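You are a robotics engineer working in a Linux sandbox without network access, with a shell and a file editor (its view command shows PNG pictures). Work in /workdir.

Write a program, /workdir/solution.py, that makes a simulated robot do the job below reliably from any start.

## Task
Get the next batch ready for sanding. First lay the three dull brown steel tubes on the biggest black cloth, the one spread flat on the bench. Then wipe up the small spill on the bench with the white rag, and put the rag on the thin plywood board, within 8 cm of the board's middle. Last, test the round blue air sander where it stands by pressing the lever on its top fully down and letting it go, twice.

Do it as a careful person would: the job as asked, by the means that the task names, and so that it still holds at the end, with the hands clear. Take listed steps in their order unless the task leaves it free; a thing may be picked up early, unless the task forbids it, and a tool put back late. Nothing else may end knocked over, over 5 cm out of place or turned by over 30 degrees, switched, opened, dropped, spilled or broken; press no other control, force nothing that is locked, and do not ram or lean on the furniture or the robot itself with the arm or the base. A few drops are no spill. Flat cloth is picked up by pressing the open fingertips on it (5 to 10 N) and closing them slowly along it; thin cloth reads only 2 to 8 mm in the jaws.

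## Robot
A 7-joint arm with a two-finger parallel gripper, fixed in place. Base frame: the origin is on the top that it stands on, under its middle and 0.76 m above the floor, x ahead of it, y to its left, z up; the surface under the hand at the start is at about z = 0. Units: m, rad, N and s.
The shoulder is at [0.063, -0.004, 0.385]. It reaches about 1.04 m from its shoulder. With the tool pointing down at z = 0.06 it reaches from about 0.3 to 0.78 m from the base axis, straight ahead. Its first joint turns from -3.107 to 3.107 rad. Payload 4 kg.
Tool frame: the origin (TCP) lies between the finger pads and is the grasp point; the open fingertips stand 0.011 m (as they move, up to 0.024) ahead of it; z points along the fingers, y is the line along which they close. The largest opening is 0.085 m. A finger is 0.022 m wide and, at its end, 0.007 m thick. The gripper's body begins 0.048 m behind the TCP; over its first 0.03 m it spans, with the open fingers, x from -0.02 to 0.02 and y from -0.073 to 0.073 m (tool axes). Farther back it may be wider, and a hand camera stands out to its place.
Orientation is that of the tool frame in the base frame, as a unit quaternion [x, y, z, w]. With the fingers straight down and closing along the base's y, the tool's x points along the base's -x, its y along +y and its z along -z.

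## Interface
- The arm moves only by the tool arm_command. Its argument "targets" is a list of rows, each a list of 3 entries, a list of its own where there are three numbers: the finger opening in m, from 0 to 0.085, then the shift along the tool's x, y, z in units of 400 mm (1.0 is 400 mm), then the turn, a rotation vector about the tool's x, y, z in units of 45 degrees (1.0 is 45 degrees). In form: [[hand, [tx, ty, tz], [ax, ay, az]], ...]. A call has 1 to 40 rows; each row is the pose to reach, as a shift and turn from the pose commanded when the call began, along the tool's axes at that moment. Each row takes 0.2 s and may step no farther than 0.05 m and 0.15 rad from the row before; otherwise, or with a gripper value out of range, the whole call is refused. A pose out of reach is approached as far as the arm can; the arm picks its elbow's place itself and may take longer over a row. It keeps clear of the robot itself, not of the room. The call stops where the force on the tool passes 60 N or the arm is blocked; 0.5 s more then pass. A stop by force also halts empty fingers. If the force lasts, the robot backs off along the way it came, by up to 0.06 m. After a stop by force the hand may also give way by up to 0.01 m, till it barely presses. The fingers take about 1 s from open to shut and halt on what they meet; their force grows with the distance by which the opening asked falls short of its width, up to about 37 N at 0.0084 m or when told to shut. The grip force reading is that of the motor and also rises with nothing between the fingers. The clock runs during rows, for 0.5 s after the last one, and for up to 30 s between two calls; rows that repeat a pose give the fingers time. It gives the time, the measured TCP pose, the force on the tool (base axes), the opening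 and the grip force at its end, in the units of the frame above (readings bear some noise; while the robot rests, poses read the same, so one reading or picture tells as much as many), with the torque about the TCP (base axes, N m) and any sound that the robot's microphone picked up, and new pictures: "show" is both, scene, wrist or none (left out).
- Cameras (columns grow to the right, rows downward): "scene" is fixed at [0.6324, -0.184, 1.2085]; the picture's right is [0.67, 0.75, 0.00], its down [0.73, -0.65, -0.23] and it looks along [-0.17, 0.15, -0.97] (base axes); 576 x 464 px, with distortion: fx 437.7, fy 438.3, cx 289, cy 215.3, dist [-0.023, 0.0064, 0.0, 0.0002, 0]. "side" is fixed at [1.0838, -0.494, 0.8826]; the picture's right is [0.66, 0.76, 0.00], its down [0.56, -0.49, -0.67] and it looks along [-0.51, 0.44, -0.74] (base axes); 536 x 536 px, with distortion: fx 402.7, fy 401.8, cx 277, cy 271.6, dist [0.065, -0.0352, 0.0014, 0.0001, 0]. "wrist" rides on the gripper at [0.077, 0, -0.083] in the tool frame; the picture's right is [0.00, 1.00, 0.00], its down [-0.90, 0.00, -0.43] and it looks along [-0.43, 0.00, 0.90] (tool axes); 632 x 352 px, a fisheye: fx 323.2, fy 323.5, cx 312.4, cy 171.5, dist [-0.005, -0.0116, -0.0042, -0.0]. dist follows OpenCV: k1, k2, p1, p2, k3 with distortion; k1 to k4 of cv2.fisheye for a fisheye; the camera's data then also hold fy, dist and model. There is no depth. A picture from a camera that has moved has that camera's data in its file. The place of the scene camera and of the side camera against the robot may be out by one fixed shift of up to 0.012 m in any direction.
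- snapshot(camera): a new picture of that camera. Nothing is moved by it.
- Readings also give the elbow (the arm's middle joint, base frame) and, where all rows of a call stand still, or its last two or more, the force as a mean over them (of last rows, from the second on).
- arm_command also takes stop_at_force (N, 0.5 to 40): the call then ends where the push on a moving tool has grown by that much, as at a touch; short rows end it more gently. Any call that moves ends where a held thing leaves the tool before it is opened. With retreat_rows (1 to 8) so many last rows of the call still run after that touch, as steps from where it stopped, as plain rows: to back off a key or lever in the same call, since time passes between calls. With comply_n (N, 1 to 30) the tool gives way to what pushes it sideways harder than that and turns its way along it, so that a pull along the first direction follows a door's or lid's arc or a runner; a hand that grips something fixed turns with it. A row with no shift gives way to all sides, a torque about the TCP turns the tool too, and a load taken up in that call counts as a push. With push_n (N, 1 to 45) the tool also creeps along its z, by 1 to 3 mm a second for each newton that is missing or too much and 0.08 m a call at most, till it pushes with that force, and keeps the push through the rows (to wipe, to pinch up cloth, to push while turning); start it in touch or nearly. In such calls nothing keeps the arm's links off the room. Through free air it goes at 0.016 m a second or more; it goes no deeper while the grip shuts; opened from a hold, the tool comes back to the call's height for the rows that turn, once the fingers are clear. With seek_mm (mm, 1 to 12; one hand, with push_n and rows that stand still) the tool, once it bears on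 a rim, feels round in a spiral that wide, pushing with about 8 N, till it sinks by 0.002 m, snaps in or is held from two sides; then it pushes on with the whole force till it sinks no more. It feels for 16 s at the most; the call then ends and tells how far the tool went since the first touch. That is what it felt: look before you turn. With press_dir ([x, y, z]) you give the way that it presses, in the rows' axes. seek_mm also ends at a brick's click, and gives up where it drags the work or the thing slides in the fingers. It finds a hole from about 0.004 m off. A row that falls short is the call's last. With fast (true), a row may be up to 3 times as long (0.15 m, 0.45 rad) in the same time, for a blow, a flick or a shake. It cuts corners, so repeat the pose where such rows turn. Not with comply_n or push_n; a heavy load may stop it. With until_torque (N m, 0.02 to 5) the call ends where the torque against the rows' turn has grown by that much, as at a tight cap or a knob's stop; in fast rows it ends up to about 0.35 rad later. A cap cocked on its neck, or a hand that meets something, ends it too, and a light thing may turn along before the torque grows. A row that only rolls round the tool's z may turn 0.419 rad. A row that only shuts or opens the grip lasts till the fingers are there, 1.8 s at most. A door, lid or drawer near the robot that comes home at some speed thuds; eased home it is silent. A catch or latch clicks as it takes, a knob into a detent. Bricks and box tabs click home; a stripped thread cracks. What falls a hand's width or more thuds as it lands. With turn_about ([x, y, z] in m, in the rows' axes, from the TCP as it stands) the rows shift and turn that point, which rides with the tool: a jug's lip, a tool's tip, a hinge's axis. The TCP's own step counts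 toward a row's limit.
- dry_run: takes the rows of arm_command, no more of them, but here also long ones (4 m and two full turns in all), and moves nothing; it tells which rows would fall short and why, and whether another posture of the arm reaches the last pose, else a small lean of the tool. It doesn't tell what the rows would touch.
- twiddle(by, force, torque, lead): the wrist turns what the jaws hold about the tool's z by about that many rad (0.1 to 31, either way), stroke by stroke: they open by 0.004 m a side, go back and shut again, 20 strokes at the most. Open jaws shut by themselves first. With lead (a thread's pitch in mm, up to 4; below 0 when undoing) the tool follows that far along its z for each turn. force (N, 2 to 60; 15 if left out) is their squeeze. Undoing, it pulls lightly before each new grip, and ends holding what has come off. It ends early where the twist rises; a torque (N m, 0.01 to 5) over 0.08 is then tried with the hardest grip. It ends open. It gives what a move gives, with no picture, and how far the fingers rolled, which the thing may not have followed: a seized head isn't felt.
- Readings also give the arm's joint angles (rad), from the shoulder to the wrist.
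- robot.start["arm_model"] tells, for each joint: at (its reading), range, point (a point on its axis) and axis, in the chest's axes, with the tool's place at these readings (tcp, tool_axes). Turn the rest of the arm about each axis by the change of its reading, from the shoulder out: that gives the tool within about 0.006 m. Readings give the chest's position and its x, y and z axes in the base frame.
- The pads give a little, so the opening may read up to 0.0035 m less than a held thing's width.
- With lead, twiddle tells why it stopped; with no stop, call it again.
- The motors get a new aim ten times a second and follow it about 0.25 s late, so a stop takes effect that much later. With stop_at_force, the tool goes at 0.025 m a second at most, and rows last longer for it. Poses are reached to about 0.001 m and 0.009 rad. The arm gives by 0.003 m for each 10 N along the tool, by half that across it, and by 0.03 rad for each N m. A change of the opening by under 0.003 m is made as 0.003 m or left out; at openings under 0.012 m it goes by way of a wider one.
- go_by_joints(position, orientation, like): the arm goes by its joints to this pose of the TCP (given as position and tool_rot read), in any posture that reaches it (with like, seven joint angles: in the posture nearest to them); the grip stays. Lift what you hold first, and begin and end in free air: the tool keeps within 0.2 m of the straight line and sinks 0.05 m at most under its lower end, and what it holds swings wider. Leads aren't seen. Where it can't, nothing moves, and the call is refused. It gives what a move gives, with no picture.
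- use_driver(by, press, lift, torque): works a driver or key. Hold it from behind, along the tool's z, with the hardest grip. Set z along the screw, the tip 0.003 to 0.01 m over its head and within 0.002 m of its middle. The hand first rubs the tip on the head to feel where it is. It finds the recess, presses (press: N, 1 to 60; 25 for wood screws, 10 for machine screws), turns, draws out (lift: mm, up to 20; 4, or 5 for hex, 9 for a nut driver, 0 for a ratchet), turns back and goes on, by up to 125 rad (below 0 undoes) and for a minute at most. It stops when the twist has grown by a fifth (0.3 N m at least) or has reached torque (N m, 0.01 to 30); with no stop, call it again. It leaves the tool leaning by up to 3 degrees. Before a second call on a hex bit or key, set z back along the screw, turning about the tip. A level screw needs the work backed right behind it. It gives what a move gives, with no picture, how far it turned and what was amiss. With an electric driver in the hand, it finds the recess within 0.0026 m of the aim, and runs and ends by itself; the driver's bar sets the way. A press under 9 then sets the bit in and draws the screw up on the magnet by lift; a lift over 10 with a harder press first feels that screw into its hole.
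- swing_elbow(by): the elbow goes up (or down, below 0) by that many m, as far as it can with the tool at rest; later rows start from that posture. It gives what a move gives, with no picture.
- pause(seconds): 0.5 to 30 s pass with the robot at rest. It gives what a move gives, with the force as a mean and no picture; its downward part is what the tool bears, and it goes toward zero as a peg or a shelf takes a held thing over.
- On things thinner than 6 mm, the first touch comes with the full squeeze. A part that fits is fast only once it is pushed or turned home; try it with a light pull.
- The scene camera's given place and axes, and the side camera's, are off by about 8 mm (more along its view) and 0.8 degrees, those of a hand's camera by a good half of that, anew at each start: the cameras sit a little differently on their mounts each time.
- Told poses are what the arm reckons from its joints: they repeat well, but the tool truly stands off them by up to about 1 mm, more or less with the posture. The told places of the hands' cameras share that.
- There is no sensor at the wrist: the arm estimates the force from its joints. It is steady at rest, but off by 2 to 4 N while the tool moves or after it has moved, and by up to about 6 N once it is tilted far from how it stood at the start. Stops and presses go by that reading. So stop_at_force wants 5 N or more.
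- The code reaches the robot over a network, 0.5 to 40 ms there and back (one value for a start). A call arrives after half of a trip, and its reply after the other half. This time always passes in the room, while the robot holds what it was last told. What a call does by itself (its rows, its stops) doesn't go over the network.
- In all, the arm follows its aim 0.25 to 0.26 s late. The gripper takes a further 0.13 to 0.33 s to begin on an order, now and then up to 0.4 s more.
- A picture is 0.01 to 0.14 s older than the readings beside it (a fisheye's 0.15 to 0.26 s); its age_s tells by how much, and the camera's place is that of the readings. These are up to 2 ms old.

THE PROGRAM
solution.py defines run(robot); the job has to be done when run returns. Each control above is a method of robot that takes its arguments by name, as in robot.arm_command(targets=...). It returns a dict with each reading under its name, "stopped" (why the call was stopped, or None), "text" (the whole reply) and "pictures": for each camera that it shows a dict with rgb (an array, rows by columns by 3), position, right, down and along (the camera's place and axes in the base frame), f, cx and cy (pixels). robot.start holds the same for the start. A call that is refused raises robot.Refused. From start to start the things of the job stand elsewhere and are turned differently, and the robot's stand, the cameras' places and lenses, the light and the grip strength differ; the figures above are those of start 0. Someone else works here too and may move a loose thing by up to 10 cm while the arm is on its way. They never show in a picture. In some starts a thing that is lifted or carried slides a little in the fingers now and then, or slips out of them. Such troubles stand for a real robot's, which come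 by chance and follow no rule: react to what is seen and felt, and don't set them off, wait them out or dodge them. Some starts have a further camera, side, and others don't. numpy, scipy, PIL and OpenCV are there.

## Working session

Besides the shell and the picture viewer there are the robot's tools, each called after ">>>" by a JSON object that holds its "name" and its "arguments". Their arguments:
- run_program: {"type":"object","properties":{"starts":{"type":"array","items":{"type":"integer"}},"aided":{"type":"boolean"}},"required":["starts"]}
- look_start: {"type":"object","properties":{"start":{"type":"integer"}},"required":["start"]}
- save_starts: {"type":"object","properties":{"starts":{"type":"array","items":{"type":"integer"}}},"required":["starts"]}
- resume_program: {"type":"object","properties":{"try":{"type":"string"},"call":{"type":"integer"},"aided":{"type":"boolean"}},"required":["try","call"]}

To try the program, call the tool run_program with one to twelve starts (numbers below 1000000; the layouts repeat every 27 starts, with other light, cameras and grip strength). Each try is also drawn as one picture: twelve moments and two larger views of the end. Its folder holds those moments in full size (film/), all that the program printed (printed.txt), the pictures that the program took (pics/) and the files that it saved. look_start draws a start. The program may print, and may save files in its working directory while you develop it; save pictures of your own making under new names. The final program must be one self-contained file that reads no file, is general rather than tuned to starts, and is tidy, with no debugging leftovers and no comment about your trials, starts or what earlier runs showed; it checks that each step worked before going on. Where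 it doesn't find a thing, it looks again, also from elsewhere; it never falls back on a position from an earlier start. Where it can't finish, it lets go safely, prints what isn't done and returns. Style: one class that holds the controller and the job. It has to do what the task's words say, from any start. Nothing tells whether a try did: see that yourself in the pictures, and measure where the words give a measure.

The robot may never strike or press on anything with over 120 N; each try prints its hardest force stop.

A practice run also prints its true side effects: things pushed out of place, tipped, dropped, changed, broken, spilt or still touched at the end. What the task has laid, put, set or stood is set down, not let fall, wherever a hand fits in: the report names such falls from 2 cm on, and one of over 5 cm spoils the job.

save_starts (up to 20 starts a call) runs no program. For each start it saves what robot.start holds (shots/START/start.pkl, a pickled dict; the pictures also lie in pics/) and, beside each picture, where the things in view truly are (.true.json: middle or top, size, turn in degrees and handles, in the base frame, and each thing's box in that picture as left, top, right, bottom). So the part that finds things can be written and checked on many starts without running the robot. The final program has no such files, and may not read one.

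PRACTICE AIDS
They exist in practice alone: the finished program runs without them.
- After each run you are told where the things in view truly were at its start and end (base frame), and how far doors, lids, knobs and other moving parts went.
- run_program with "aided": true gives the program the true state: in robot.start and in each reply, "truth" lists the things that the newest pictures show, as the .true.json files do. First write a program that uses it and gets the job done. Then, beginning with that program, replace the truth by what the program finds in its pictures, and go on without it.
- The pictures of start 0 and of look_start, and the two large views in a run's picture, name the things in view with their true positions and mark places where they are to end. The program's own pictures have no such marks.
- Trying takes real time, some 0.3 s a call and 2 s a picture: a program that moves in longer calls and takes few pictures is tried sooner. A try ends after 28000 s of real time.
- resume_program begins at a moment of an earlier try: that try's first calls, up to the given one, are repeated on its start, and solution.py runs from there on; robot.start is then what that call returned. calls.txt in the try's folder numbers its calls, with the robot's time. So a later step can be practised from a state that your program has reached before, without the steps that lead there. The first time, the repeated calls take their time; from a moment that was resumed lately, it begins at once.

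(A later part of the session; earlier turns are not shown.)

```bash
cd /workdir && sed -n 420,900p solution.py
```

```text
                                    * np.interp(sander["area"], [0.0012, 0.003], [0.3, 1.0]))
                found.append(sander)
        return found

    def find(self, name, views, near=None):
        """The best sighting of a thing at the place on which most views agree, or None."""
        detect = {"board": self.boards_in, "rag": self.rags_in,
                  "spill": self.spills_in, "sander": self.sanders_in}[name]
        centre, radius = (SHOULDER[:2], 1.05) if near is None else (near, 0.22)
        sightings = [thing for view in views for thing in detect(view)
                     if np.linalg.norm(thing["centre"] - centre) < radius]
        if not sightings:
            return None
        self.things[name] = max(sightings, key=lambda thing: thing["score"] + sum(
            other["score"] for other in sightings if np.linalg.norm(other["centre"] - thing["centre"]) < 0.05))
        return self.things[name]

    def vote(self, views, masks):
        """The cells that are marked in most of the views that show them."""
        weights = [self.from_above(view)[3] * self.sharpness(view, self.grid) for view in views]
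        return sum(weight * (mask - 0.5) for weight, mask in zip(weights, masks)) > 0

    def find_cloth(self, views):
        """The broadest stretch of even blue-black within reach; no cells if there is none."""
        within_reach = ndimage.binary_erosion(self.radius_of(self.grid) < 0.95)
        smooth = [[cv2.medianBlur(cv2.blur(layer, (3, 3)), 5) for layer in self.from_above(view)[:3]] for view in views]
        seen = [self.from_above(view)[3] for view in views]
        for limit in np.arange(-7.0, 2.5, 1.0):
            dark = self.vote(views, [(light < 50) & (np.abs(red) < 7) & (yellow < limit) for light, red, yellow in smooth])
            depth = self.distance_to(~(self.without_gaps(dark, 0.016) & within_reach))
            if depth.max() > 0.14:
                break
        else:
            return np.zeros(MAP_SHAPE, bool)
        middle = self.grown(depth == depth.max(), 0.12)
        voters, masks = [], []
        for view, (light, red, yellow), shown in zip(views, smooth, seen):
            if shown[middle].mean() > 0.25:
                level, tint, cast = (np.median(layer[middle & shown]) for layer in (light, red, yellow))
                voters.append(view)
                masks.append((light > 0.55 * level) & (light < 1.45 * level) & (np.abs(red - tint) < 2.5)
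                             & (np.abs(yellow - cast) < 2.8))
        cloth = self.without_specks(self.vote(voters, masks) & self.grown(middle, 0.37), 0.008)
        cloth = self.without_specks(self.without_gaps(cloth, 0.016), 0.04)
        return max(self.patches(cloth, 0.05, 9.0), key=lambda patch: patch[middle].sum(), default=np.zeros_like(cloth))

    def find_clutter(self, views):
        """Everything that is to be left alone and kept clear of."""
        clutter = self.vote(views, [self.without_gaps(np.logical_or(*self.colours(view)), 0.006) for view in views])
        for name in ("board", "rag", "spill"):
            clutter &= ~self.grown(self.mask_of(name), 0.016)
        return self.without_specks(clutter, 0.016) | self.grown(self.mask_of("sander"), 0.02)

    def mask_of(self, name):
        return self.things[name]["mask"] if name in self.things else np.zeros(MAP_SHAPE, bool)

    def trace_tube(self, view, centre, angle, slack=0.006):
        """Follows a light core between dark edges near this line; a tube, if it has a tube's length."""
        along, across = np.arange(-0.36, 0.361, 0.002), np.arange(-0.04, 0.0405, 0.001)
        length, middle = round(TUBE_LENGTH / 0.002), len(across) // 2
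        for attempt in range(3):
            axis, normal = self.heading(angle), self.heading(angle + np.pi / 2)
            lab, seen = self.sample(view, centre + along[:, None, None] * axis + across[:, None] * normal, TUBE_RADIUS)
            shade = cv2.blur(np.log(lab[..., 0] + 8), (3, 7))
            edges = ndimage.minimum_filter1d(shade, 4, axis=1)
            band = ndimage.uniform_filter1d(shade, 11, axis=1)
            core = shade - np.maximum(np.roll(edges, 6, axis=1), np.roll(edges, -7, axis=1))
            ground = np.minimum(np.roll(band, 14, axis=1), np.roll(band, -14, axis=1))
            against_pale = (ground - band - 0.2) * (ground > np.log(56))
            strength = np.maximum(core, against_pale) * seen
            if attempt == 2:
                break
            offsets, slopes = self.combinations(*((np.arange(-slack, slack + 1e-4, 0.001), np.arange(-0.08, 0.081, 0.008))
                                                  if attempt == 0 else
                                                  (np.arange(-0.002, 0.0021, 0.0005), np.arange(-0.014, 0.015, 0.002))))
            rows = np.flatnonzero(np.abs(along) < (0.24 if attempt == 0 else TUBE_LENGTH / 2))[::3]
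            columns = middle + (offsets[:, None] + slopes[:, None] * along[rows]) / 0.001
            level = ndimage.gaussian_filter1d(np.sqrt(np.clip(strength, 0, 1)), 1.5, axis=1)
            best = ndimage.map_coordinates(level, np.broadcast_arrays(rows, columns), order=1).sum(axis=1).argmax()
            line = np.clip(np.round(middle + (offsets[best] + slopes[best] * along) / 0.001), 0, 2 * middle).astype(int)
            rows = np.arange(len(along))
            evidence = (np.clip(strength[rows, line] / 0.16, 0, 1) - 0.5) * seen[rows, line]
            slide = along[(np.convolve(evidence, np.ones(length), "same") - np.abs(along)).argmax()]
            centre = centre + slide * axis + (offsets[best] + slopes[best] * slide) * normal
            angle += np.arctan(slopes[best])
        present, shown = strength[:, middle - 2:middle + 3].max(axis=1) > 0.08, seen[:, middle]
        body = shown & (np.abs(along) < TUBE_LENGTH / 2 - 0.006)
        if body.sum() < 0.3 * length or present[body].mean() < 0.85:
            return None
        ends = [shown & (np.abs(side * along - TUBE_LENGTH / 2 - 0.04) < 0.028) for side in (-1, 1)]
        overrun = [present[end].mean() for end in ends if end.sum() > 4]
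        flank = np.median(lab[body, middle:middle + 7], axis=0)
        _, red, yellow = flank[np.argmax(flank[:, 0] < GLARE)]
        sides = np.median(np.linalg.norm((lab[body, middle + 13] - lab[body, middle - 13]) * [0.5, 1, 1], axis=1))
        score = (body.sum() / length * (0.4 + 0.3 * len(overrun)) * (1 - 0.85 * np.mean(overrun or [0]))
                 * np.interp(yellow, [0.5, 4, 15, 22], [0, 1, 1, 0]) * np.interp(red, [-2, 1, 9, 14], [0, 1, 1, 0])
                 * np.interp(np.median(strength[body, middle]), [0.08, 0.35], [0.2, 1])
                 * np.interp(present[body].mean(), [0.85, 0.97], [0.3, 1]) * np.interp(sides, [4, 9], [1, 0.6]))
        if score < 0.15:
            return None
        return {"centre": centre, "angle": angle, "score": score, "weight": score ** 2 * self.sharpness(view, centre)}

    def sight_along_tube(self, view, tube, slack):
        """Corrects a tube's place from close by, as the band that changes most across; None if it isn't there."""
        along, across = np.arange(-0.28, 0.281, 0.002), np.arange(-0.06, 0.0601, 0.0005)
        axis, normal = self.heading(tube["angle"]), self.heading(tube["angle"] + np.pi / 2)
        places = tube["centre"] + along[:, None, None] * axis + across[:, None] * normal
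        lab, seen = self.sample(view, places, TUBE_RADIUS)
        looks = cv2.GaussianBlur(np.dstack([np.log(lab[..., 0] + 8), 0.02 * lab[..., 1:]]), (0, 0), 1.2)
        change = np.sqrt(np.minimum(np.linalg.norm(np.gradient(looks, axis=1), axis=-1), 0.06))
        band = ndimage.uniform_filter1d(np.where(seen, change, 0.08), 31, axis=1)
        seen = ndimage.minimum_filter1d(seen, 31, axis=1)
        strength = (band - np.minimum(np.roll(band, 40, axis=1), np.roll(band, -40, axis=1))) * seen
        body = np.flatnonzero((np.abs(along) < TUBE_LENGTH / 2) & seen[:, len(across) // 2])
        if len(body) < 30:
            return None
        lever = along - along[body].mean()
        offsets, slopes = self.combinations(np.arange(-slack, slack + 1e-4, 0.0005), np.linspace(-6, 6, 31) * slack)
        columns = (offsets[:, None] + slopes[:, None] * lever - across[0]) / 0.0005
        values = ndimage.map_coordinates(strength, np.broadcast_arrays(np.arange(len(along)), columns), order=1)
        best = np.argmax(values[:, body].sum(axis=1) * (1 - 0.3 * np.abs(slopes)))
        level = np.percentile(values[best, body], 30)
        if level < 0.06 or abs(offsets[best]) > slack - 0.0004:
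            return None
        shown = ndimage.map_coordinates(seen, [np.arange(len(along)), columns[best]], order=0)
        evidence = (np.clip(values[best] / level, 0, 1) - 0.5) * shown
        cover = np.convolve(evidence, np.ones(round(TUBE_LENGTH / 0.002) + 1), "same")
        row = np.argmax(cover - 50 * np.abs(along))
        return {"centre": tube["centre"] + along[row] * axis + (offsets[best] + slopes[best] * lever[row]) * normal,
                "angle": tube["angle"] + slopes[best]}

    def tubes_in(self, view):
        """The dull tubes that a view shows."""
        shown = self.grid[self.from_above(view)[3]]
        if not len(shown):
            return []
        cell = 0.0025
        places = np.stack(np.meshgrid(*(np.arange(low, high, cell) for low, high in zip(shown.min(0), shown.max(0))),
                                      indexing="ij"), axis=-1)
        lab, _ = self.sample(view, places, TUBE_RADIUS)
        shade = np.clip(110 * np.log((lab[..., 0] + 8) / 12), 0, 255).astype(np.uint8)
        lines = cv2.createLineSegmentDetector().detect(shade)[0]
        lines = [] if lines is None else list(places[0, 0] + cell * lines.reshape(-1, 2, 2)[..., ::-1])
        lines += [self.along_tube(tube["centre"], tube["angle"], 2) for tube in self.tubes]
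        allowed = self.from_above(view)[3] & ~self.grown(self.clutter, 0.012)
        tubes = []
        for start, end in sorted(lines, key=lambda line: -np.linalg.norm(line[1] - line[0])):
            points = np.linspace(start, end, 7)
            if np.linalg.norm(end - start) < 0.06:
                break
            if self.lookup(allowed, points).mean() < 0.6 \
                    or any(self.distance_to_tube(points, tube).max() < 0.012 for tube in tubes):
                continue
            tube = self.trace_tube(view, points[3], self.angle_of(end - start), slack=0.009)
            if tube:
                tubes = self.without_doubles(tubes + [tube])
        return tubes

    def without_doubles(self, tubes):
        """Of sightings that run into one another, as two solid tubes can't, only the best."""
        kept = []
        for tube in sorted(tubes, key=lambda tube: -tube["score"]):
            points = self.along_tube(tube["centre"], tube["angle"])
            if all((self.distance_to_tube(points, other) < 0.009).mean() < 0.2 for other in kept):
                kept.append(tube)
        return kept

    def same_tube(self, sighting, tubes):
        """The one of these tubes that a sighting is of, or None."""
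        points = self.along_tube(sighting["centre"], sighting["angle"])
        gaps = [np.median(self.distance_to_tube(points, tube)) for tube in tubes]
        return tubes[np.argmin(gaps)] if min(gaps, default=1.0) < 0.025 else None

    def shows(self, view, tube):
        return self.lookup(self.from_above(view)[3], self.along_tube(tube["centre"], tube["angle"])).mean() > 0.75

    def update_tubes(self, views):
        """Notes the tubes that these views agree on; a known one is kept till its place is seen empty."""
        found = [self.tubes_in(view) for view in views]
        sightings = [dict(tube, views={k}) for k, tubes in enumerate(found) for tube in tubes]
        merged = []
        for sighting in sorted(sightings, key=lambda tube: -tube["weight"]):
            same = self.same_tube(sighting, [tube for tube in merged if not tube["views"] & sighting["views"]])
            if same:
                same["views"] |= sighting["views"]
                same["score"] += sighting["score"]
            else:
                merged.append(sighting)
        for tube in merged:
            tube["score"] /= 0.5 + sum(k in tube["views"] or self.shows(view, tube) for k, view in enumerate(views))
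        hidden = []
        for old in self.tubes:
            same = self.same_tube(old, merged)
            if same:
                same["score"] = max(same["score"], old["score"])
            elif all(self.same_tube(old, tubes) for view, tubes in zip(views, found) if self.shows(view, old)):
                hidden.append(old)
        self.tubes = self.without_doubles([tube for tube in merged + hidden
                                           if tube["score"] > 0.22 and self.radius_of(tube["centre"]) < 1.15])

    def find_lever_pad(self, view, near):
        """The middle of the pale square pad on the sander's lever, or None."""
        cell = 0.001
        places = near + cell * (np.moveaxis(np.indices((261, 261)), 0, -1) - 130)
        lab, seen = self.sample(view, places, LEVER_PAD_HEIGHT)
        light, red, yellow = cv2.split(cv2.GaussianBlur(lab, (0, 0), 1.0))
        blue = ndimage.binary_opening(seen & (yellow < -13) & (red < -0.35 * yellow))
        if blue.sum() * cell ** 2 < 0.00015:
            return None
        grey = light * (ndimage.binary_dilation(seen, iterations=10) & (np.abs(red) < 8) & (np.abs(yellow) < 13))
        plateau = cv2.erode(grey, cv2.getStructuringElement(cv2.MORPH_ELLIPSE, (21, 21)))
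        plateau[ndimage.distance_transform_edt(~blue) * cell > 0.06] = 0
        if plateau.max() < 45:
            return None
        bright = ndimage.binary_opening(grey > 0.85 * plateau.max(), iterations=3)
        patch = max(self.patches(bright, 0.0, 1.0, cell), key=lambda part: plateau[part].max())
        depth = ndimage.distance_transform_edt(patch) * cell
        return places[depth > depth.max() - 0.002].mean(axis=0) if 0.011 < depth.max() < 0.026 else None

    def find_smears(self, view, place):
        """The sharp-edged, yellowish spots that a view shows on the bare bench around this place."""
        offsets = SMEAR_CELL * (np.moveaxis(np.indices((181, 181)), 0, -1) - 90)
        radius = np.linalg.norm(offsets, axis=-1)
        lab, seen = self.sample(view, place + offsets, 0.0)
        light, red, yellow = cv2.split(cv2.GaussianBlur(lab, (0, 0), 0.8))
        pale = self.without_specks(self.colours(view)[0], 0.016)
        things = self.clutter | self.mask_of("board") | self.hull(self.cloth) | pale
        bare = ndimage.binary_erosion(seen, iterations=4) & (self.lookup(self.distance_to(things), place + offsets) > 0.022)
        if not bare.any():
            return np.empty((0, 2))
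        glow = light + yellow - 0.6 * red
        ground = self.local_median(glow, bare, 61)
        wet = np.zeros_like(bare)
        for spot in self.patches(glow > ground + 9, 2e-5, 1.0, SMEAR_CELL):
            rim = ndimage.binary_dilation(spot, iterations=5) & ~ndimage.binary_dilation(spot, iterations=2)
            brighter, yellower = (np.median(layer[spot]) - np.median(layer[rim]) for layer in (glow, yellow))
            if (bare & (radius < SMEAR_RANGE))[spot].mean() > 0.7 and brighter > 9 and yellower > 3:
                wet |= spot
        return (place + offsets)[wet]

    def refit_board(self, views):
        """Fits the board's known outline to what shows of it beside the rag and the arm."""
        board = self.things["board"]
        evidence = np.zeros(MAP_SHAPE)
        for view in views:
            pale, wood = self.colours(view)
            shown = self.from_above(view)[3] & ~self.grown(self.without_gaps(pale, 0.03), 0.004)
            evidence += shown * np.where(wood & ~self.clutter, 1.0, -1.0) * self.sharpness(view, board["centre"])
        evidence = np.tanh(2 * evidence).astype(np.float32)
        shape = self.grid[::2, ::2][board["mask"][::2, ::2]] - board["centre"]
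        best = np.zeros(3)
        for reach, turn, count in ((0.12, 0.6, 13), (0.016, 0.08, 9)):
            moves = best + np.stack(self.combinations(*(np.linspace(-r, r, count) for r in (reach, reach, turn))), axis=-1)
            points = board["centre"] + moves[:, None, :2] + self.turned(shape, moves[:, 2])
            fit = self.lookup(evidence, points).mean(axis=1) - np.linalg.norm(moves * [0.6, 0.6, 0.05], axis=1)
            best, outline = moves[fit.argmax()], points[fit.argmax()]
        mask = np.zeros(MAP_SHAPE, bool)
        mask[tuple(np.clip(np.round((outline - MAP_ORIGIN) / CELL), 0, np.subtract(MAP_SHAPE, 1)).astype(int).T)] = True
        support = self.lookup(evidence, outline)
        if np.linalg.norm(best[:2]) > 0.012 and (support > 0.3).mean() > 0.2 and (support < -0.3).mean() < 0.15:
            self.things["board"] = dict(board, centre=board["centre"] + best[:2], mask=self.hull(mask))

    # ------------------------------------------------------------------ moving

    def measured_pose(self):
        return np.array(self.reading["position"], float), Rotation.from_quat(self.reading["tool_rot"])

    @staticmethod
    def tip_ahead(opening):
        """How far the fingertips stand ahead of the TCP: they swing on links as they close."""
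        return np.sqrt(0.0572 ** 2 - (opening / 2 - 0.006) ** 2) - 0.033

    def tip_drop(self, axes, opening):
        """How far the lowest corner of the fingertips lies under the TCP, given the tool's axes."""
        extent = [FINGER_WIDTH / 2, opening / 2 + FINGER_THICKNESS, self.tip_ahead(opening)]
        return np.abs(axes[..., 2, :]) @ extent

    @staticmethod
    def wrist_distance(pos, pointing):
        return np.linalg.norm(pos - HAND_LENGTH * pointing - SHOULDER, axis=-1)

    def allows(self, pos, rot):
        """Whether the arm reaches a pose with its hand clear of the bench and of its own stand."""
        hand = pos + rot.apply(HAND_OUTLINE)
        outside = np.maximum(PLATE[0] * [1, 1, -1] - hand, hand - PLATE[1])
        return (WRIST_RANGE[0] < self.wrist_distance(pos, rot.apply(UP)) < WRIST_RANGE[1] + 0.003
                and abs(self.to_polar(pos, rot)[5]) < ROLL_LIMIT
                and hand[:, 2].min() > 0.008
                and np.linalg.norm(np.maximum(outside, 0), axis=1).min() > 0.018
                and self.radius_of(hand).min() > 0.09
                and np.linalg.norm(hand[:, :2] - MAST, axis=1).min() > 0.08)

    def to_polar(self, pos, rot):
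        """A pose as the arm sees it: azimuth, radius, height, the tool's two leans and its roll."""
        azimuth = self.angle_of(pos - SHOULDER)
        local = self.yaw(-azimuth) * rot
        pointing = local.apply(UP)
        axis = np.cross(pointing, UP)
        size = np.linalg.norm(axis)
        lean = axis / max(size, 1e-9) * np.arctan2(size, -pointing[2])
        roll = (Rotation.from_rotvec(-lean) * local * DOWN.inv()).as_rotvec()[2]
        return np.array([azimuth, self.radius_of(pos), pos[2], lean[0], -lean[1], roll])

    def from_polar(self, polar):
        azimuth, radius, height, sideways, outward, roll = polar
        return (self.at_height(SHOULDER[:2] + radius * self.heading(azimuth), height),
                self.yaw(azimuth) * Rotation.from_rotvec([sideways, -outward, 0.0]) * self.yaw(roll) * DOWN)

    def hand_yaw(self):
        polar = self.to_polar(self.pos, self.rot)
        return polar[0] + polar[5]

    def tips_at(self, place, height, yaw, reserve=0.035):
        """The pose that has the shut fingertips here, leaning as little as the arm's reach allows."""
        azimuth, radius = self.angle_of(place - SHOULDER[:2]), self.radius_of(place)
        for outward in np.arange(np.interp(radius, [0.22, 0.42], [-0.36, 0.0]), 1.2, 0.02):
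            rot = self.from_polar([azimuth, radius, height, 0.0, outward, yaw - azimuth])[1]
            pos = self.at_height(place, height) - self.tip_ahead(0.0) * rot.apply(UP)
            if self.wrist_distance(pos, rot.apply(UP)) < WRIST_RANGE[1] - reserve:
                break
        return pos, rot

    def viewpoint(self, place, distance):
        """A pose from which the hand camera looks down on a place."""
        azimuth, radius = self.angle_of(place - SHOULDER[:2]), self.radius_of(place)
        for outward in np.arange(np.interp(radius, [0.1, 0.3, 0.6], [-0.3, 0.05, 0.3]), 1.3, 0.03):
            rot = self.from_polar([azimuth, radius, 0.0, 0.0, outward, 0.0])[1]
            pos = self.at_height(place, 0.0) - rot.apply(distance * np.array([-0.35, 0.0, 0.937]) + [0.077, 0.0, -0.083])
            if self.wrist_distance(pos, rot.apply(UP)) < WRIST_RANGE[1] - 0.035:
                break
        return pos, rot

    def route(self, corners, step=0.045):
        """The rows of a way through polar poses, swinging round the base."""
        poses = []
        for start, end in zip(corners, corners[1:]):
            count = 1
            while True:
                leg = [self.from_polar(polar) for polar in np.linspace(start, end, count + 1)]
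                excess = max(max(np.linalg.norm(b[0] - a[0]) / step, (a[1].inv() * b[1]).magnitude() / 0.14)
                             for a, b in zip(leg, leg[1:]))
                excess = max(excess, np.abs(end - start).max() / count / 0.2)
                if excess <= 1:
                    break
                count = int(np.ceil(count * excess))
            poses += leg[1:]
        return poses

    def send(self, poses, opening=None, **options):
        """Moves through these poses, a row each; False if the arm stopped or fell short."""
        openings = np.broadcast_to(self.opening if opening is None else opening, len(poses))
        for first in range(0, len(poses), 40):
            part = list(zip(poses, openings))[first:first + 40]
            back = self.rot.inv()
            rows = [[float(width), (back.apply(pos - self.pos) / 0.4).tolist(),
                     ((back * rot).as_rotvec() / (np.pi / 4)).tolist()] for (pos, rot), width in part]
            self.reading = self.robot.arm_command(targets=rows, **options)
            (self.pos, self.rot), self.opening = part[-1]
            pos, rot = self.measured_pose()
            cut_short = bool(self.reading["stopped"]) or "out of reach" in self.reading["text"]
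            unloaded = np.linalg.norm(self.reading["wrist_force"]) < 5
            if cut_short or "push_n" in options or (unloaded and np.linalg.norm(pos - self.pos) > 0.002):
                self.pos = pos
            if (cut_short or unloaded) and (rot * self.rot.inv()).magnitude() > 0.02:
                self.rot = rot
            if cut_short:
                return False
        return True

    def glide(self, pos, step=0.03, rest=0, **options):
        """Moves in a straight line, and stays there for some rows."""
        count = max(1, int(np.ceil(np.linalg.norm(pos - self.pos) / step)))
        points = list(np.linspace(self.pos, pos, count + 1)[1:]) + [pos] * rest
        return self.send([(point, self.rot) for point in points], **options)

    def touch(self, pos):
        """Feels its way towards a position; True if it met something."""
        self.glide(pos, step=0.004, stop_at_force=TOUCH_FORCE)
        return bool(self.reading["stopped"])

    def set_opening(self, opening):
        return self.send([(self.pos, self.rot)] * 2, opening)

    def travel(self, pos, rot, opening=None):
        """Backs out of where the hand is, goes to a pose over everything on the bench, and settles."""
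        start, end = self.to_polar(self.pos, self.rot), self.to_polar(pos, rot)
        if abs(start[5]) > ROLL_LIMIT:
            last_joint = self.reading["joint angles"][6]
            start[5] = last_joint + self.wrap(start[5] - last_joint)
        leaving = [start]
        if self.pos[2] < 0.09:
            leaving.append(self.to_polar(self.pos - 0.03 * self.rot.apply(UP) + 0.03 * UP, self.rot))
        corners = [leaving[-1]]
        if np.linalg.norm((pos - self.pos)[:2]) > 0.12:
            for polar in (leaving[-1], end):
                if polar[2] < TRAVEL_HEIGHT - 0.02:
                    corners.append(np.r_[polar[0], polar[1] - 0.1 * max(polar[4], 0), TRAVEL_HEIGHT, polar[3:]])
        out, way = self.route(leaving, 0.03), self.route(corners + [end]) + [(pos, rot)]
        opening = self.opening if opening is None else opening
        arrived = self.send(out + way, [self.opening] * len(out) + [opening] * len(way))
        joints = self.reading["joint angles"]
        twisted = joints[5] < 0 or abs(joints[2]) > 1.5 or abs(joints[4]) > 2.0
        if not self.reading["stopped"] and (twisted or not arrived) and min(self.pos[2], pos[2]) > 0.17:
            return self.change_posture(pos, rot) or arrived
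        return arrived

    def change_posture(self, pos, rot):
        """Goes to a pose by the joints, in the plain elbow-up posture."""
        polar = self.to_polar(pos, rot)
        try:
            self.reading = self.robot.go_by_joints(position=pos.tolist(), orientation=rot.as_quat().tolist(),
                                                   like=[float(polar[0]), 0.4, 0.0, 1.8, 0.0, 0.9, float(polar[5])])
        except self.robot.Refused:
            return False
        self.pos, self.rot = self.measured_pose() if self.reading["stopped"] else (pos, rot)
        return not self.reading["stopped"]

    # ------------------------------------------------------------------ looking

    def picture(self, camera):
        return self.robot.snapshot(camera=camera)["pictures"][camera]

    def hand_view(self):
        return self.as_view("wrist", self.picture("wrist"))

    def all_views(self):
        return [self.as_view(name, self.picture(name)) for name in self.camera_shift]

    def survey(self, stops):
        """Views of every camera with the hand over places given by their azimuth and radius."""
        if self.angle_of(self.pos - SHOULDER) > 0:
            stops = stops[::-1]
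        views = []
        for azimuth, radius in stops:
            self.travel(*self.viewpoint(SHOULDER[:2] + radius * self.heading(azimuth), 0.58), WIDE_OPEN)
            views += self.all_views()
        return views

    def map_bench(self):
        """Looks the bench over, calibrates the cameras and finds the things of the job."""
        first = [self.as_view(name, picture) for name, picture in self.robot.start["pictures"].items()]
        views = self.survey(FIRST_SURVEY)
        self.calibrate_hand_camera([view for view in first + views if view["name"] == "wrist"])
        for name in self.camera_shift.keys() - {"wrist"}:
            self.calibrate_fixed_camera(name, views)
        self.take_stock(views)
        if len(self.things) < 4 or len(self.tubes) < TUBE_COUNT or not self.cloth.any():
            self.take_stock(views + self.survey(WIDE_SURVEY))

    def take_stock(self, views):
        self.find("rag", views)
        for name in self.camera_gain:
            self.calibrate_colours(name, views)
        for name in ("board", "rag", "spill", "sander"):
            self.find(name, views)
        self.cloth = self.find_cloth(views)
        self.clutter = self.find_clutter(views)
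        self.update_tubes(views)

    def inspect(self, name, distance):
        """Takes a close look at a thing, and searches for it if it is no longer there."""
        for _ in range(3):
            if name in self.things:
                place = self.things[name]["centre"]
                self.travel(*self.viewpoint(place, distance), WIDE_OPEN)
                thing = self.find(name, [self.hand_view()], near=place)
                if thing and (thing["whole"] > 0.95 or np.linalg.norm(thing["centre"] - place) < 0.03):
                    return thing
                if thing or self.find(name, self.all_views(), near=place):
                    continue
            if not self.find(name, self.survey(WIDE_SURVEY)):
                return None
        return self.things.get(name)

    # ------------------------------------------------------------------ the tubes

    def free_cloth(self):
        """A map layer of how deep each cell lies inside the bare part of the cloth."""
        return self.distance_to(~self.cloth | self.clutter | self.grown(self.mask_of("rag"), 0.012))

    def on_cloth(self, tube):
```

```bash
cd /workdir && sed -n 900,1200p solution.py
```

```text
    def on_cloth(self, tube):
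        return self.lookup(self.free_cloth(), self.along_tube(tube["centre"], tube["angle"])).min() > 0.01

    def room_at(self, points, tubes):
        """The distance from these places to the nearest thing on the bench."""
        things = self.clutter | self.mask_of("board") | self.mask_of("rag") | self.mask_of("spill")
        return np.min([self.lookup(self.distance_to(things), points)]
                      + [self.distance_to_tube(points, tube) - TUBE_RADIUS for tube in tubes], axis=0)

    def grasp_pose(self, tube, offset, flip, pitch, bank):
        """The pose of the hand shut on a tube, pitched along it and banked round it, tips just off the bench."""
        frame = self.yaw(tube["angle"]) * Rotation.from_rotvec(np.multiply.outer(bank, [1.0, 0.0, 0.0]))
        rot = frame * Rotation.from_rotvec(np.multiply.outer(pitch, [0.0, 1.0, 0.0])) * self.yaw(flip) * DOWN
        point = self.at_height(tube["centre"] + np.multiply.outer(offset, self.heading(tube["angle"])), TUBE_RADIUS)
        pos = point - (self.tip_ahead(2 * TUBE_RADIUS) - 0.005) * rot.apply(UP)
        upward = frame.apply(UP)
        rise = (self.tip_drop(rot.as_matrix(), 2 * TUBE_RADIUS) - pos[..., 2]) / upward[..., 2]
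        return pos + rise[..., None] * upward, rot

    def plan_grasp(self, tube, like=None):
        """The best grasp of a tube: upright, in its middle and with room for the fingers, as far as can be."""
        offset, flip, pitch, bank = self.combinations(
            np.linspace(-0.135, 0.135, 19), [0.0, np.pi], np.radians(np.arange(-52, 53, 4)), np.radians(np.arange(-14, 15, 2)))
        pos, rot = self.grasp_pose(tube, offset, flip, pitch, bank)
        reach = self.wrist_distance(pos, rot.apply(UP))
        along, across = self.combinations([-0.012, 0.0, 0.012], [-0.023, -0.014, 0.014, 0.023])
        spots = np.unique(offset)
        fingers = (tube["centre"] + (spots[:, None] + along)[..., None] * self.heading(tube["angle"])
                   + across[:, None] * self.heading(tube["angle"] + np.pi / 2))
        room = self.room_at(fingers, [other for other in self.tubes if other is not tube]).min(axis=1)
        spot_cost = np.interp(room, [-0.006, 0.003, 0.012], [6.0, 1.0, 0.0]) + 1.5 * self.lookup(self.cloth, fingers).max(axis=1)
        for miss in self.missed_grasps:
            spot_cost += 0.8 * (np.linalg.norm(fingers.mean(axis=1) - miss, axis=1) < 0.02)
        roll = self.wrap(tube["angle"] + flip - self.angle_of(pos - SHOULDER))
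        cost = (np.interp(offset, spots, spot_cost) + 10 * np.abs(offset) + np.abs(pitch) + 5 * np.abs(bank) + 25 * bank ** 2
                + 0.2 * np.abs(roll) + 0.1 * (rot * self.rot.inv()).magnitude() + 5 * np.maximum(0.36 - reach, 0))
        if like is not None:
            cost += 10 * (flip != like[1]) + 10 * np.maximum(np.abs(offset - like[0]) - 0.03, 0)
        reachable = np.flatnonzero((reach > WRIST_RANGE[0] + 0.01) & (reach < WRIST_RANGE[1]))
        for k in reachable[np.argsort(cost[reachable])][:1500]:
            if self.allows(pos[k], rot[k]):
                firm = abs(bank[k]) < 0.16 and abs(offset[k]) < np.interp(abs(pitch[k]), [0.25, 0.6], [0.07, 0.02])
                return {"shape": (offset[k], flip[k], pitch[k], bank[k]), "pos": pos[k], "rot": rot[k], "firm": firm}
        return None

    def correct_tube(self, tube, slack):
        """Takes a look at the tube under the hand and notes its place; False if it isn't there."""
        line = self.sight_along_tube(self.hand_view(), tube, slack)
        tube.update(line or {})
        return line is not None

    def approach_tube(self, tube, grasp):
        """Brings the hand just over a tube, looking again on the way; the corrected grasp, or None."""
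        self.travel(grasp["pos"] - 0.13 * grasp["rot"].apply(UP) + 0.04 * UP, grasp["rot"], WIDE_OPEN)
        if not self.correct_tube(tube, 0.016):
            return None
        grasp = self.plan_grasp(tube, grasp["shape"])
        if grasp is None:
            return None
        self.travel(grasp["pos"] - 0.04 * grasp["rot"].apply(UP), grasp["rot"], TUBE_OPENING)
        if not self.correct_tube(tube, 0.009):
            return None
        grasp["pos"], grasp["rot"] = self.grasp_pose(tube, *grasp["shape"])
        return grasp

    def rake_tube(self, tube):
        """Sets the shut fingertips down behind a tube that lies too far out to grasp, and draws it in."""
        points = self.along_tube(tube["centre"], tube["angle"], 33)[5:-5]
        spot = points[np.argmin(self.radius_of(points) + 0.25 * np.linalg.norm(points - tube["centre"], axis=1))]
        azimuth = self.angle_of(spot - SHOULDER[:2])
        self.travel(*self.viewpoint(spot, 0.3), WIDE_OPEN)
        if not self.correct_tube(tube, 0.016):
            return
        axis, outward = self.heading(tube["angle"]), self.heading(tube["angle"] + np.pi / 2)
        outward *= np.sign(outward @ self.heading(azimuth))
        behind = tube["centre"] + ((spot - tube["centre"]) @ axis) * axis + RAKE_GAP * outward
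        pos, rot = self.tips_at(behind, 0.0, azimuth, reserve=0.0)
        pos[2] = self.tip_drop(rot.as_matrix(), 0.0)
        if not self.allows(pos, rot) or not self.travel(pos + 0.025 * UP - 0.02 * rot.apply(UP), rot, 0.0):
            return
        self.glide(pos + 0.012 * UP)
        self.touch(pos - 0.004 * UP)
        draw = np.clip(self.radius_of(spot) - 0.785, 0.03, 0.14)
        self.glide(self.at_height(self.pos, self.reading["position"][2] + 0.0005))
        start = self.pos
        self.glide(start - self.at_height((draw + 0.008) * outward, 0.0), step=0.005, stop_at_force=8.0)
        tube["centre"] = tube["centre"] + (self.pos - start)[:2] + 0.008 * outward
        self.glide(self.pos + self.at_height(0.006 * outward, 0.035))

    def holds_tube(self):
        return 0.007 < self.reading["width"] < 0.018

    def grip_tube(self, grasp):
        """Feels for the bench on both sides of the tube and shuts the fingers just over it."""
        rot, pointing = grasp["rot"], grasp["rot"].apply(UP)
        axes = rot.as_matrix()

        def lowest(opening):
            return grasp["pos"] + pointing * (self.tip_drop(axes, opening) - grasp["pos"][2]) / pointing[2]

        floor = lowest(TUBE_OPENING)
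        self.send(self.route([self.to_polar(self.pos, self.rot), self.to_polar(floor - 0.018 * pointing, rot)], 0.015))
        self.touch(floor + 0.005 * pointing)
        felt = self.measured_pose()[0][2] - floor[2]
        if felt > 0.0045:
            return False
        lift = (max(felt, -0.002) + np.interp(abs(axes[2, 1]), [0.1, 0.35], [0.0012, -0.0008])) * UP
        openings = [0.024, 0.02, 0.016, 0.016, 0.0, 0.0, 0.0]
        self.send([(lowest(max(opening, 2 * TUBE_RADIUS)) + lift, rot) for opening in openings], openings)
        return self.holds_tube()

    def places_on_cloth(self):
        """Places for a tube well inside the bare cloth, beside those that lie there; the best first."""
        depth = self.free_cloth()
        centres = self.grid[::3, ::3][depth[::3, ::3] > 0.04]
        index, angle = self.combinations(np.arange(len(centres)), np.radians(np.arange(0, 180, 10)))
        points = self.along_tube(centres[index], angle, 9)
        margin = self.lookup(depth, points).min(axis=1)
        middle = np.average(self.grid.reshape(-1, 2), axis=0, weights=depth.ravel() ** 3)
        cost = -np.minimum(margin, 0.08) + 0.4 * np.linalg.norm(centres[index] - middle, axis=1)
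        usable = margin > 0.025
        for tube in self.tubes:
            usable &= self.distance_to_tube(points, tube).min(axis=1) > TUBE_SPACING
            if self.on_cloth(tube):
                cost += 0.1 * np.abs(self.wrap(angle - tube["angle"], np.pi))
        return [(centres[index[k]], angle[k]) for k in np.argsort(cost) if usable[k]]

    def places_in_easy_reach(self, tube):
        """Free places near a tube at which the hand can take it upright; the best first."""
        dx, dy, turn = self.combinations(*[np.arange(-0.32, 0.321, 0.02)] * 2, np.radians(np.arange(-45, 46, 15)))
        shift = np.stack([dx, dy], axis=-1)
        centre, angle = tube["centre"] + shift, tube["angle"] + turn
        points = self.along_tube(centre, angle)
        room = self.room_at(points, self.tubes).min(axis=1)
        passage = self.room_at(self.along_tube(centre - shift / 2, angle - turn / 2), self.tubes).min(axis=1)
        radius = self.radius_of(centre)
        cost = (np.hypot(dx, dy) + 0.12 * np.abs(turn) + 0.4 * self.lookup(self.grown(self.cloth, 0.02), points).mean(axis=1)
                + 20 * np.maximum(0.035 - room, 0) + 20 * np.maximum(0.015 - passage, 0)
                + 4 * np.maximum(radius - 0.70, 0) + 4 * np.maximum(0.38 - radius, 0))
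        return [(centre[k], angle[k]) for k in np.argsort(cost)]

    def plan_carry(self, tube, places, lift):
        """The rows that take the held tube, so high over the bench, to the first of these places with a clear way."""
        foot = np.linalg.norm(self.grid - FOOT, axis=-1) < FOOT_RADIUS
        room = self.distance_to(foot | (self.clutter & (lift < TUBE_HIGH_LIFT)))
        points = self.at_height(self.along_tube(tube["centre"], tube["angle"]), TUBE_RADIUS)
        held, margin = self.rot.inv().apply(points - self.pos), np.clip(self.lookup(room, points).min() - 0.002, 0.001, 0.012)
        here = self.to_polar(self.pos, self.rot)
        start = here + [0.0, -0.15 * lift * (here[1] > 0.68), lift, 0.0, 0.0, 0.0]
        for centre, angle in places[:6] + places[6:600:25]:
            ways = []
            for turn in (angle - tube["angle"], angle - tube["angle"] + np.pi):
                pos = self.at_height(centre, lift) + self.yaw(turn).apply(self.pos - self.at_height(tube["centre"], 0.0))
                if not self.allows(pos, self.yaw(turn) * self.rot):
                    continue
                end = self.to_polar(pos, self.yaw(turn) * self.rot)
                middle = np.clip(start[1], 0.42, 0.62)
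                for corners in ([start, end], [start, np.r_[start[0], middle, start[2:]], np.r_[end[0], middle, end[2:]], end]):
                    way = self.route(corners, 0.025)
                    if all(self.lookup(room, p + r.apply(held)).min() > margin and self.allows(p, r) for p, r in way[1:]):
                        ways.append(way)
                        break
            if ways:
                return self.route([here, start], 0.012) + min(ways, key=len)
        return None

    def move_tube(self, tube):
        """Lays a tube on the cloth, or, where it can't be held firmly, first brings it into easy reach."""
        grasp = self.plan_grasp(tube)
        if grasp is None:
            self.rake_tube(tube)
            return
        grasp = self.approach_tube(tube, grasp)
        if grasp is None:
            return
        if not self.grip_tube(grasp):
            self.missed_grasps.append(grasp["pos"][:2] + 0.02 * grasp["rot"].apply(UP)[:2])
            self.set_opening(TUBE_OPENING)
            return
        self.tubes = [other for other in self.tubes if other is not tube]
        start, start_rot = self.pos, self.rot
        places = self.places_on_cloth() if grasp["firm"] else []
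        way = (self.plan_carry(tube, places, TUBE_LIFT) or self.plan_carry(tube, places, TUBE_HIGH_LIFT)
               or self.plan_carry(tube, self.places_in_easy_reach(tube), TUBE_DRAG_LIFT))
        if way:
            self.send(way)
        if self.holds_tube():
            self.touch(self.at_height(self.pos, start[2] - 0.005))
        self.send([(self.pos, self.rot)] * 3, [0.017, TUBE_OPENING, TUBE_OPENING])
        turn = self.rot * start_rot.inv()
        tube["angle"] += turn.as_rotvec()[2]
        tube["centre"] = (self.pos + turn.apply(self.at_height(tube["centre"], 0.0) - start))[:2]
        self.tubes.append(tube)

    def tubes_missing(self):
        return TUBE_COUNT - sum(self.on_cloth(tube) for tube in self.tubes)

    def cloth_is_loaded(self):
        """Counts the tubes on the cloth afresh, in the one picture that shows most of them."""
        def laid_in(view):
            return [tube for tube in self.tubes_in(view) if self.on_cloth(tube)]

        middle = np.mean([tube["centre"] for tube in self.tubes if self.on_cloth(tube)], axis=0)
        self.travel(*self.viewpoint(middle, 0.48), WIDE_OPEN)
        laid = laid_in(self.hand_view())
        if len(laid) < TUBE_COUNT:
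            laid = max([laid] + [laid_in(view) for view in self.survey(FIRST_SURVEY)], key=len)
        self.tubes = laid + [tube for tube in self.tubes if not self.on_cloth(tube)]
        return len(laid) >= TUBE_COUNT

    def lay_tubes(self):
        """Brings tube after tube onto the cloth, till three are seen lying on it."""
        if not self.cloth.any():
            return False
        searches = 0
        for _ in range(15):
            if self.tubes_missing() <= 0 and self.cloth_is_loaded():
                return True
            waiting = sorted((tube for tube in self.tubes if not self.on_cloth(tube)), key=lambda tube: -tube["score"])
            if waiting:
                tube = min(waiting[:self.tubes_missing()], key=lambda tube: abs(self.radius_of(tube["centre"]) - 0.5))
                self.move_tube(tube)
                self.travel(*self.viewpoint(tube["centre"], 0.45), WIDE_OPEN)
                self.update_tubes(self.all_views())
            elif searches < 2:
                searches += 1
                self.update_tubes(self.survey(WIDE_SURVEY))
        return False

    # ------------------------------------------------------------------ the rag

    def holds_rag(self):
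        return self.rag_shape is not None and self.reading["width"] > 0.0006

    def plan_pinch(self, rag):
        """Where and with what yaw to pinch the rag: near its middle, and if possible not over the black cloth."""
        centres = self.grid[::2, ::2][rag["mask"][::2, ::2]]
        index, roll = self.combinations(np.arange(len(centres)), np.radians(np.arange(-90, 91, 15)))
        place = centres[index]
        yaw = self.angle_of(place - SHOULDER[:2]) + roll
        reach = RAG_OPENING / 2 + FINGER_THICKNESS
        fingers = place[:, None] + self.turned(np.stack(self.combinations([-0.011, 0.011], [-reach, 0, reach]), axis=-1), yaw)
        inside = self.lookup(self.distance_to(~rag["mask"]), fingers).min(axis=1)
        cloth, board = self.hull(self.cloth), self.mask_of("board")
        off_cloth = self.lookup(self.distance_to(cloth) - self.distance_to(~cloth), fingers).min(axis=1)
        off_edge = self.lookup(self.distance_to(board) + self.distance_to(~board), fingers).min(axis=1)
        lengthwise = np.linalg.eigh(np.cov(centres.T))[1][:, 1]
        cost = (np.linalg.norm(place - rag["centre"], axis=1) + 0.004 * np.abs(roll)
                + 0.02 * np.abs(self.heading(yaw) @ lengthwise) + 20 * np.maximum(0.014 - inside, 0)
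                + np.interp(off_cloth, [-0.03, 0.0, CLOTH_MARGIN], [0.35, 0.25, 0.0])
                + 3 * np.maximum(0.02 - off_edge, 0)
                + np.interp(self.radius_of(place), [0.2, 0.26, 0.3, 0.69, 0.8], [1.0, 0.02, 0.0, 0.0, 0.05]))
        for tube in self.tubes:
            cost += 10 * np.maximum(0.025 - self.distance_to_tube(fingers, tube).min(axis=1), 0)
        for miss in self.missed_grasps:
            cost += 0.04 * (np.linalg.norm(place - miss, axis=1) < 0.02)
        cost += 0.1 * np.abs(roll) * ((self.radius_of(place) > 0.69) | (self.radius_of(place) < 0.26))
        return place[cost.argmin()], yaw[cost.argmin()]

    def pinch_pose(self, place, height, yaw):
        upright = self.at_height(place, height + self.tip_ahead(0.0)), self.yaw(yaw) * DOWN
        return upright if 0.26 <= self.radius_of(place) < 0.6 else self.tips_at(place, height, yaw)

    def pinch(self, rag, place, yaw, span):
        """Presses the open fingertips on the rag and shuts them slowly; False if it has been moved meanwhile.
        Over the black cloth they only graze it, so as to take the rag alone."""
        pos, rot = self.pinch_pose(place, 0.0, yaw)
        self.travel(pos + 0.07 * UP, rot, span)
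        if not self.still_there(rag, self.hand_view()):
            return False
        self.glide(pos + 0.025 * UP)
        self.touch(pos - 0.012 * UP)
        openings = [*np.linspace(span, 0.015, 6)[1:], 0.0, 0.0, 0.0, 0.0]
        if self.lookup(self.hull(self.cloth), place) > 0.5:
            tips = self.pos - (self.tip_drop(rot.as_matrix(), span) + GRAZE_DEPTH) * UP
            self.send([(tips + self.tip_drop(rot.as_matrix(), opening) * UP, rot) for opening in openings], openings)
        else:
            self.send([(self.pos, self.rot)] * len(openings), openings, push_n=PINCH_FORCE)
        self.rag_shape = self.turned(self.grid[::4, ::4][rag["mask"][::4, ::4]] - place, -yaw)
        return True

    def draw_rag(self, rag, lead):
        """Draws the rag along the bench by its pinched edge, stopping short of the spill, and lets it go."""
        room = self.distance_to(self.mask_of("spill"))[rag["mask"]].min() - 0.022
        share = np.clip(room / np.linalg.norm(lead), 0.6, 1.15)
        self.glide(self.pos + 0.02 * UP, step=0.01)
        self.glide(self.pos + self.at_height(share * lead, -0.012), step=0.015)
        self.release_rag()

    def pick_rag(self):
        """Lifts the rag by its middle. A pinch there would take the black cloth along if that lies
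        underneath, so in that case the rag is first drawn off it by its edge."""
        draws = 0
        for attempt in range(7):
            rag = self.inspect("rag", 0.48)
            if rag is None:
                return False
            place, yaw = self.plan_pinch(rag)
            lead = place - rag["centre"]
            over_cloth = self.lookup(self.distance_to(self.hull(self.cloth)), rag["centre"]) < CLOTH_MARGIN
            by_edge = over_cloth and np.linalg.norm(lead) > 0.04 and draws < 3
```

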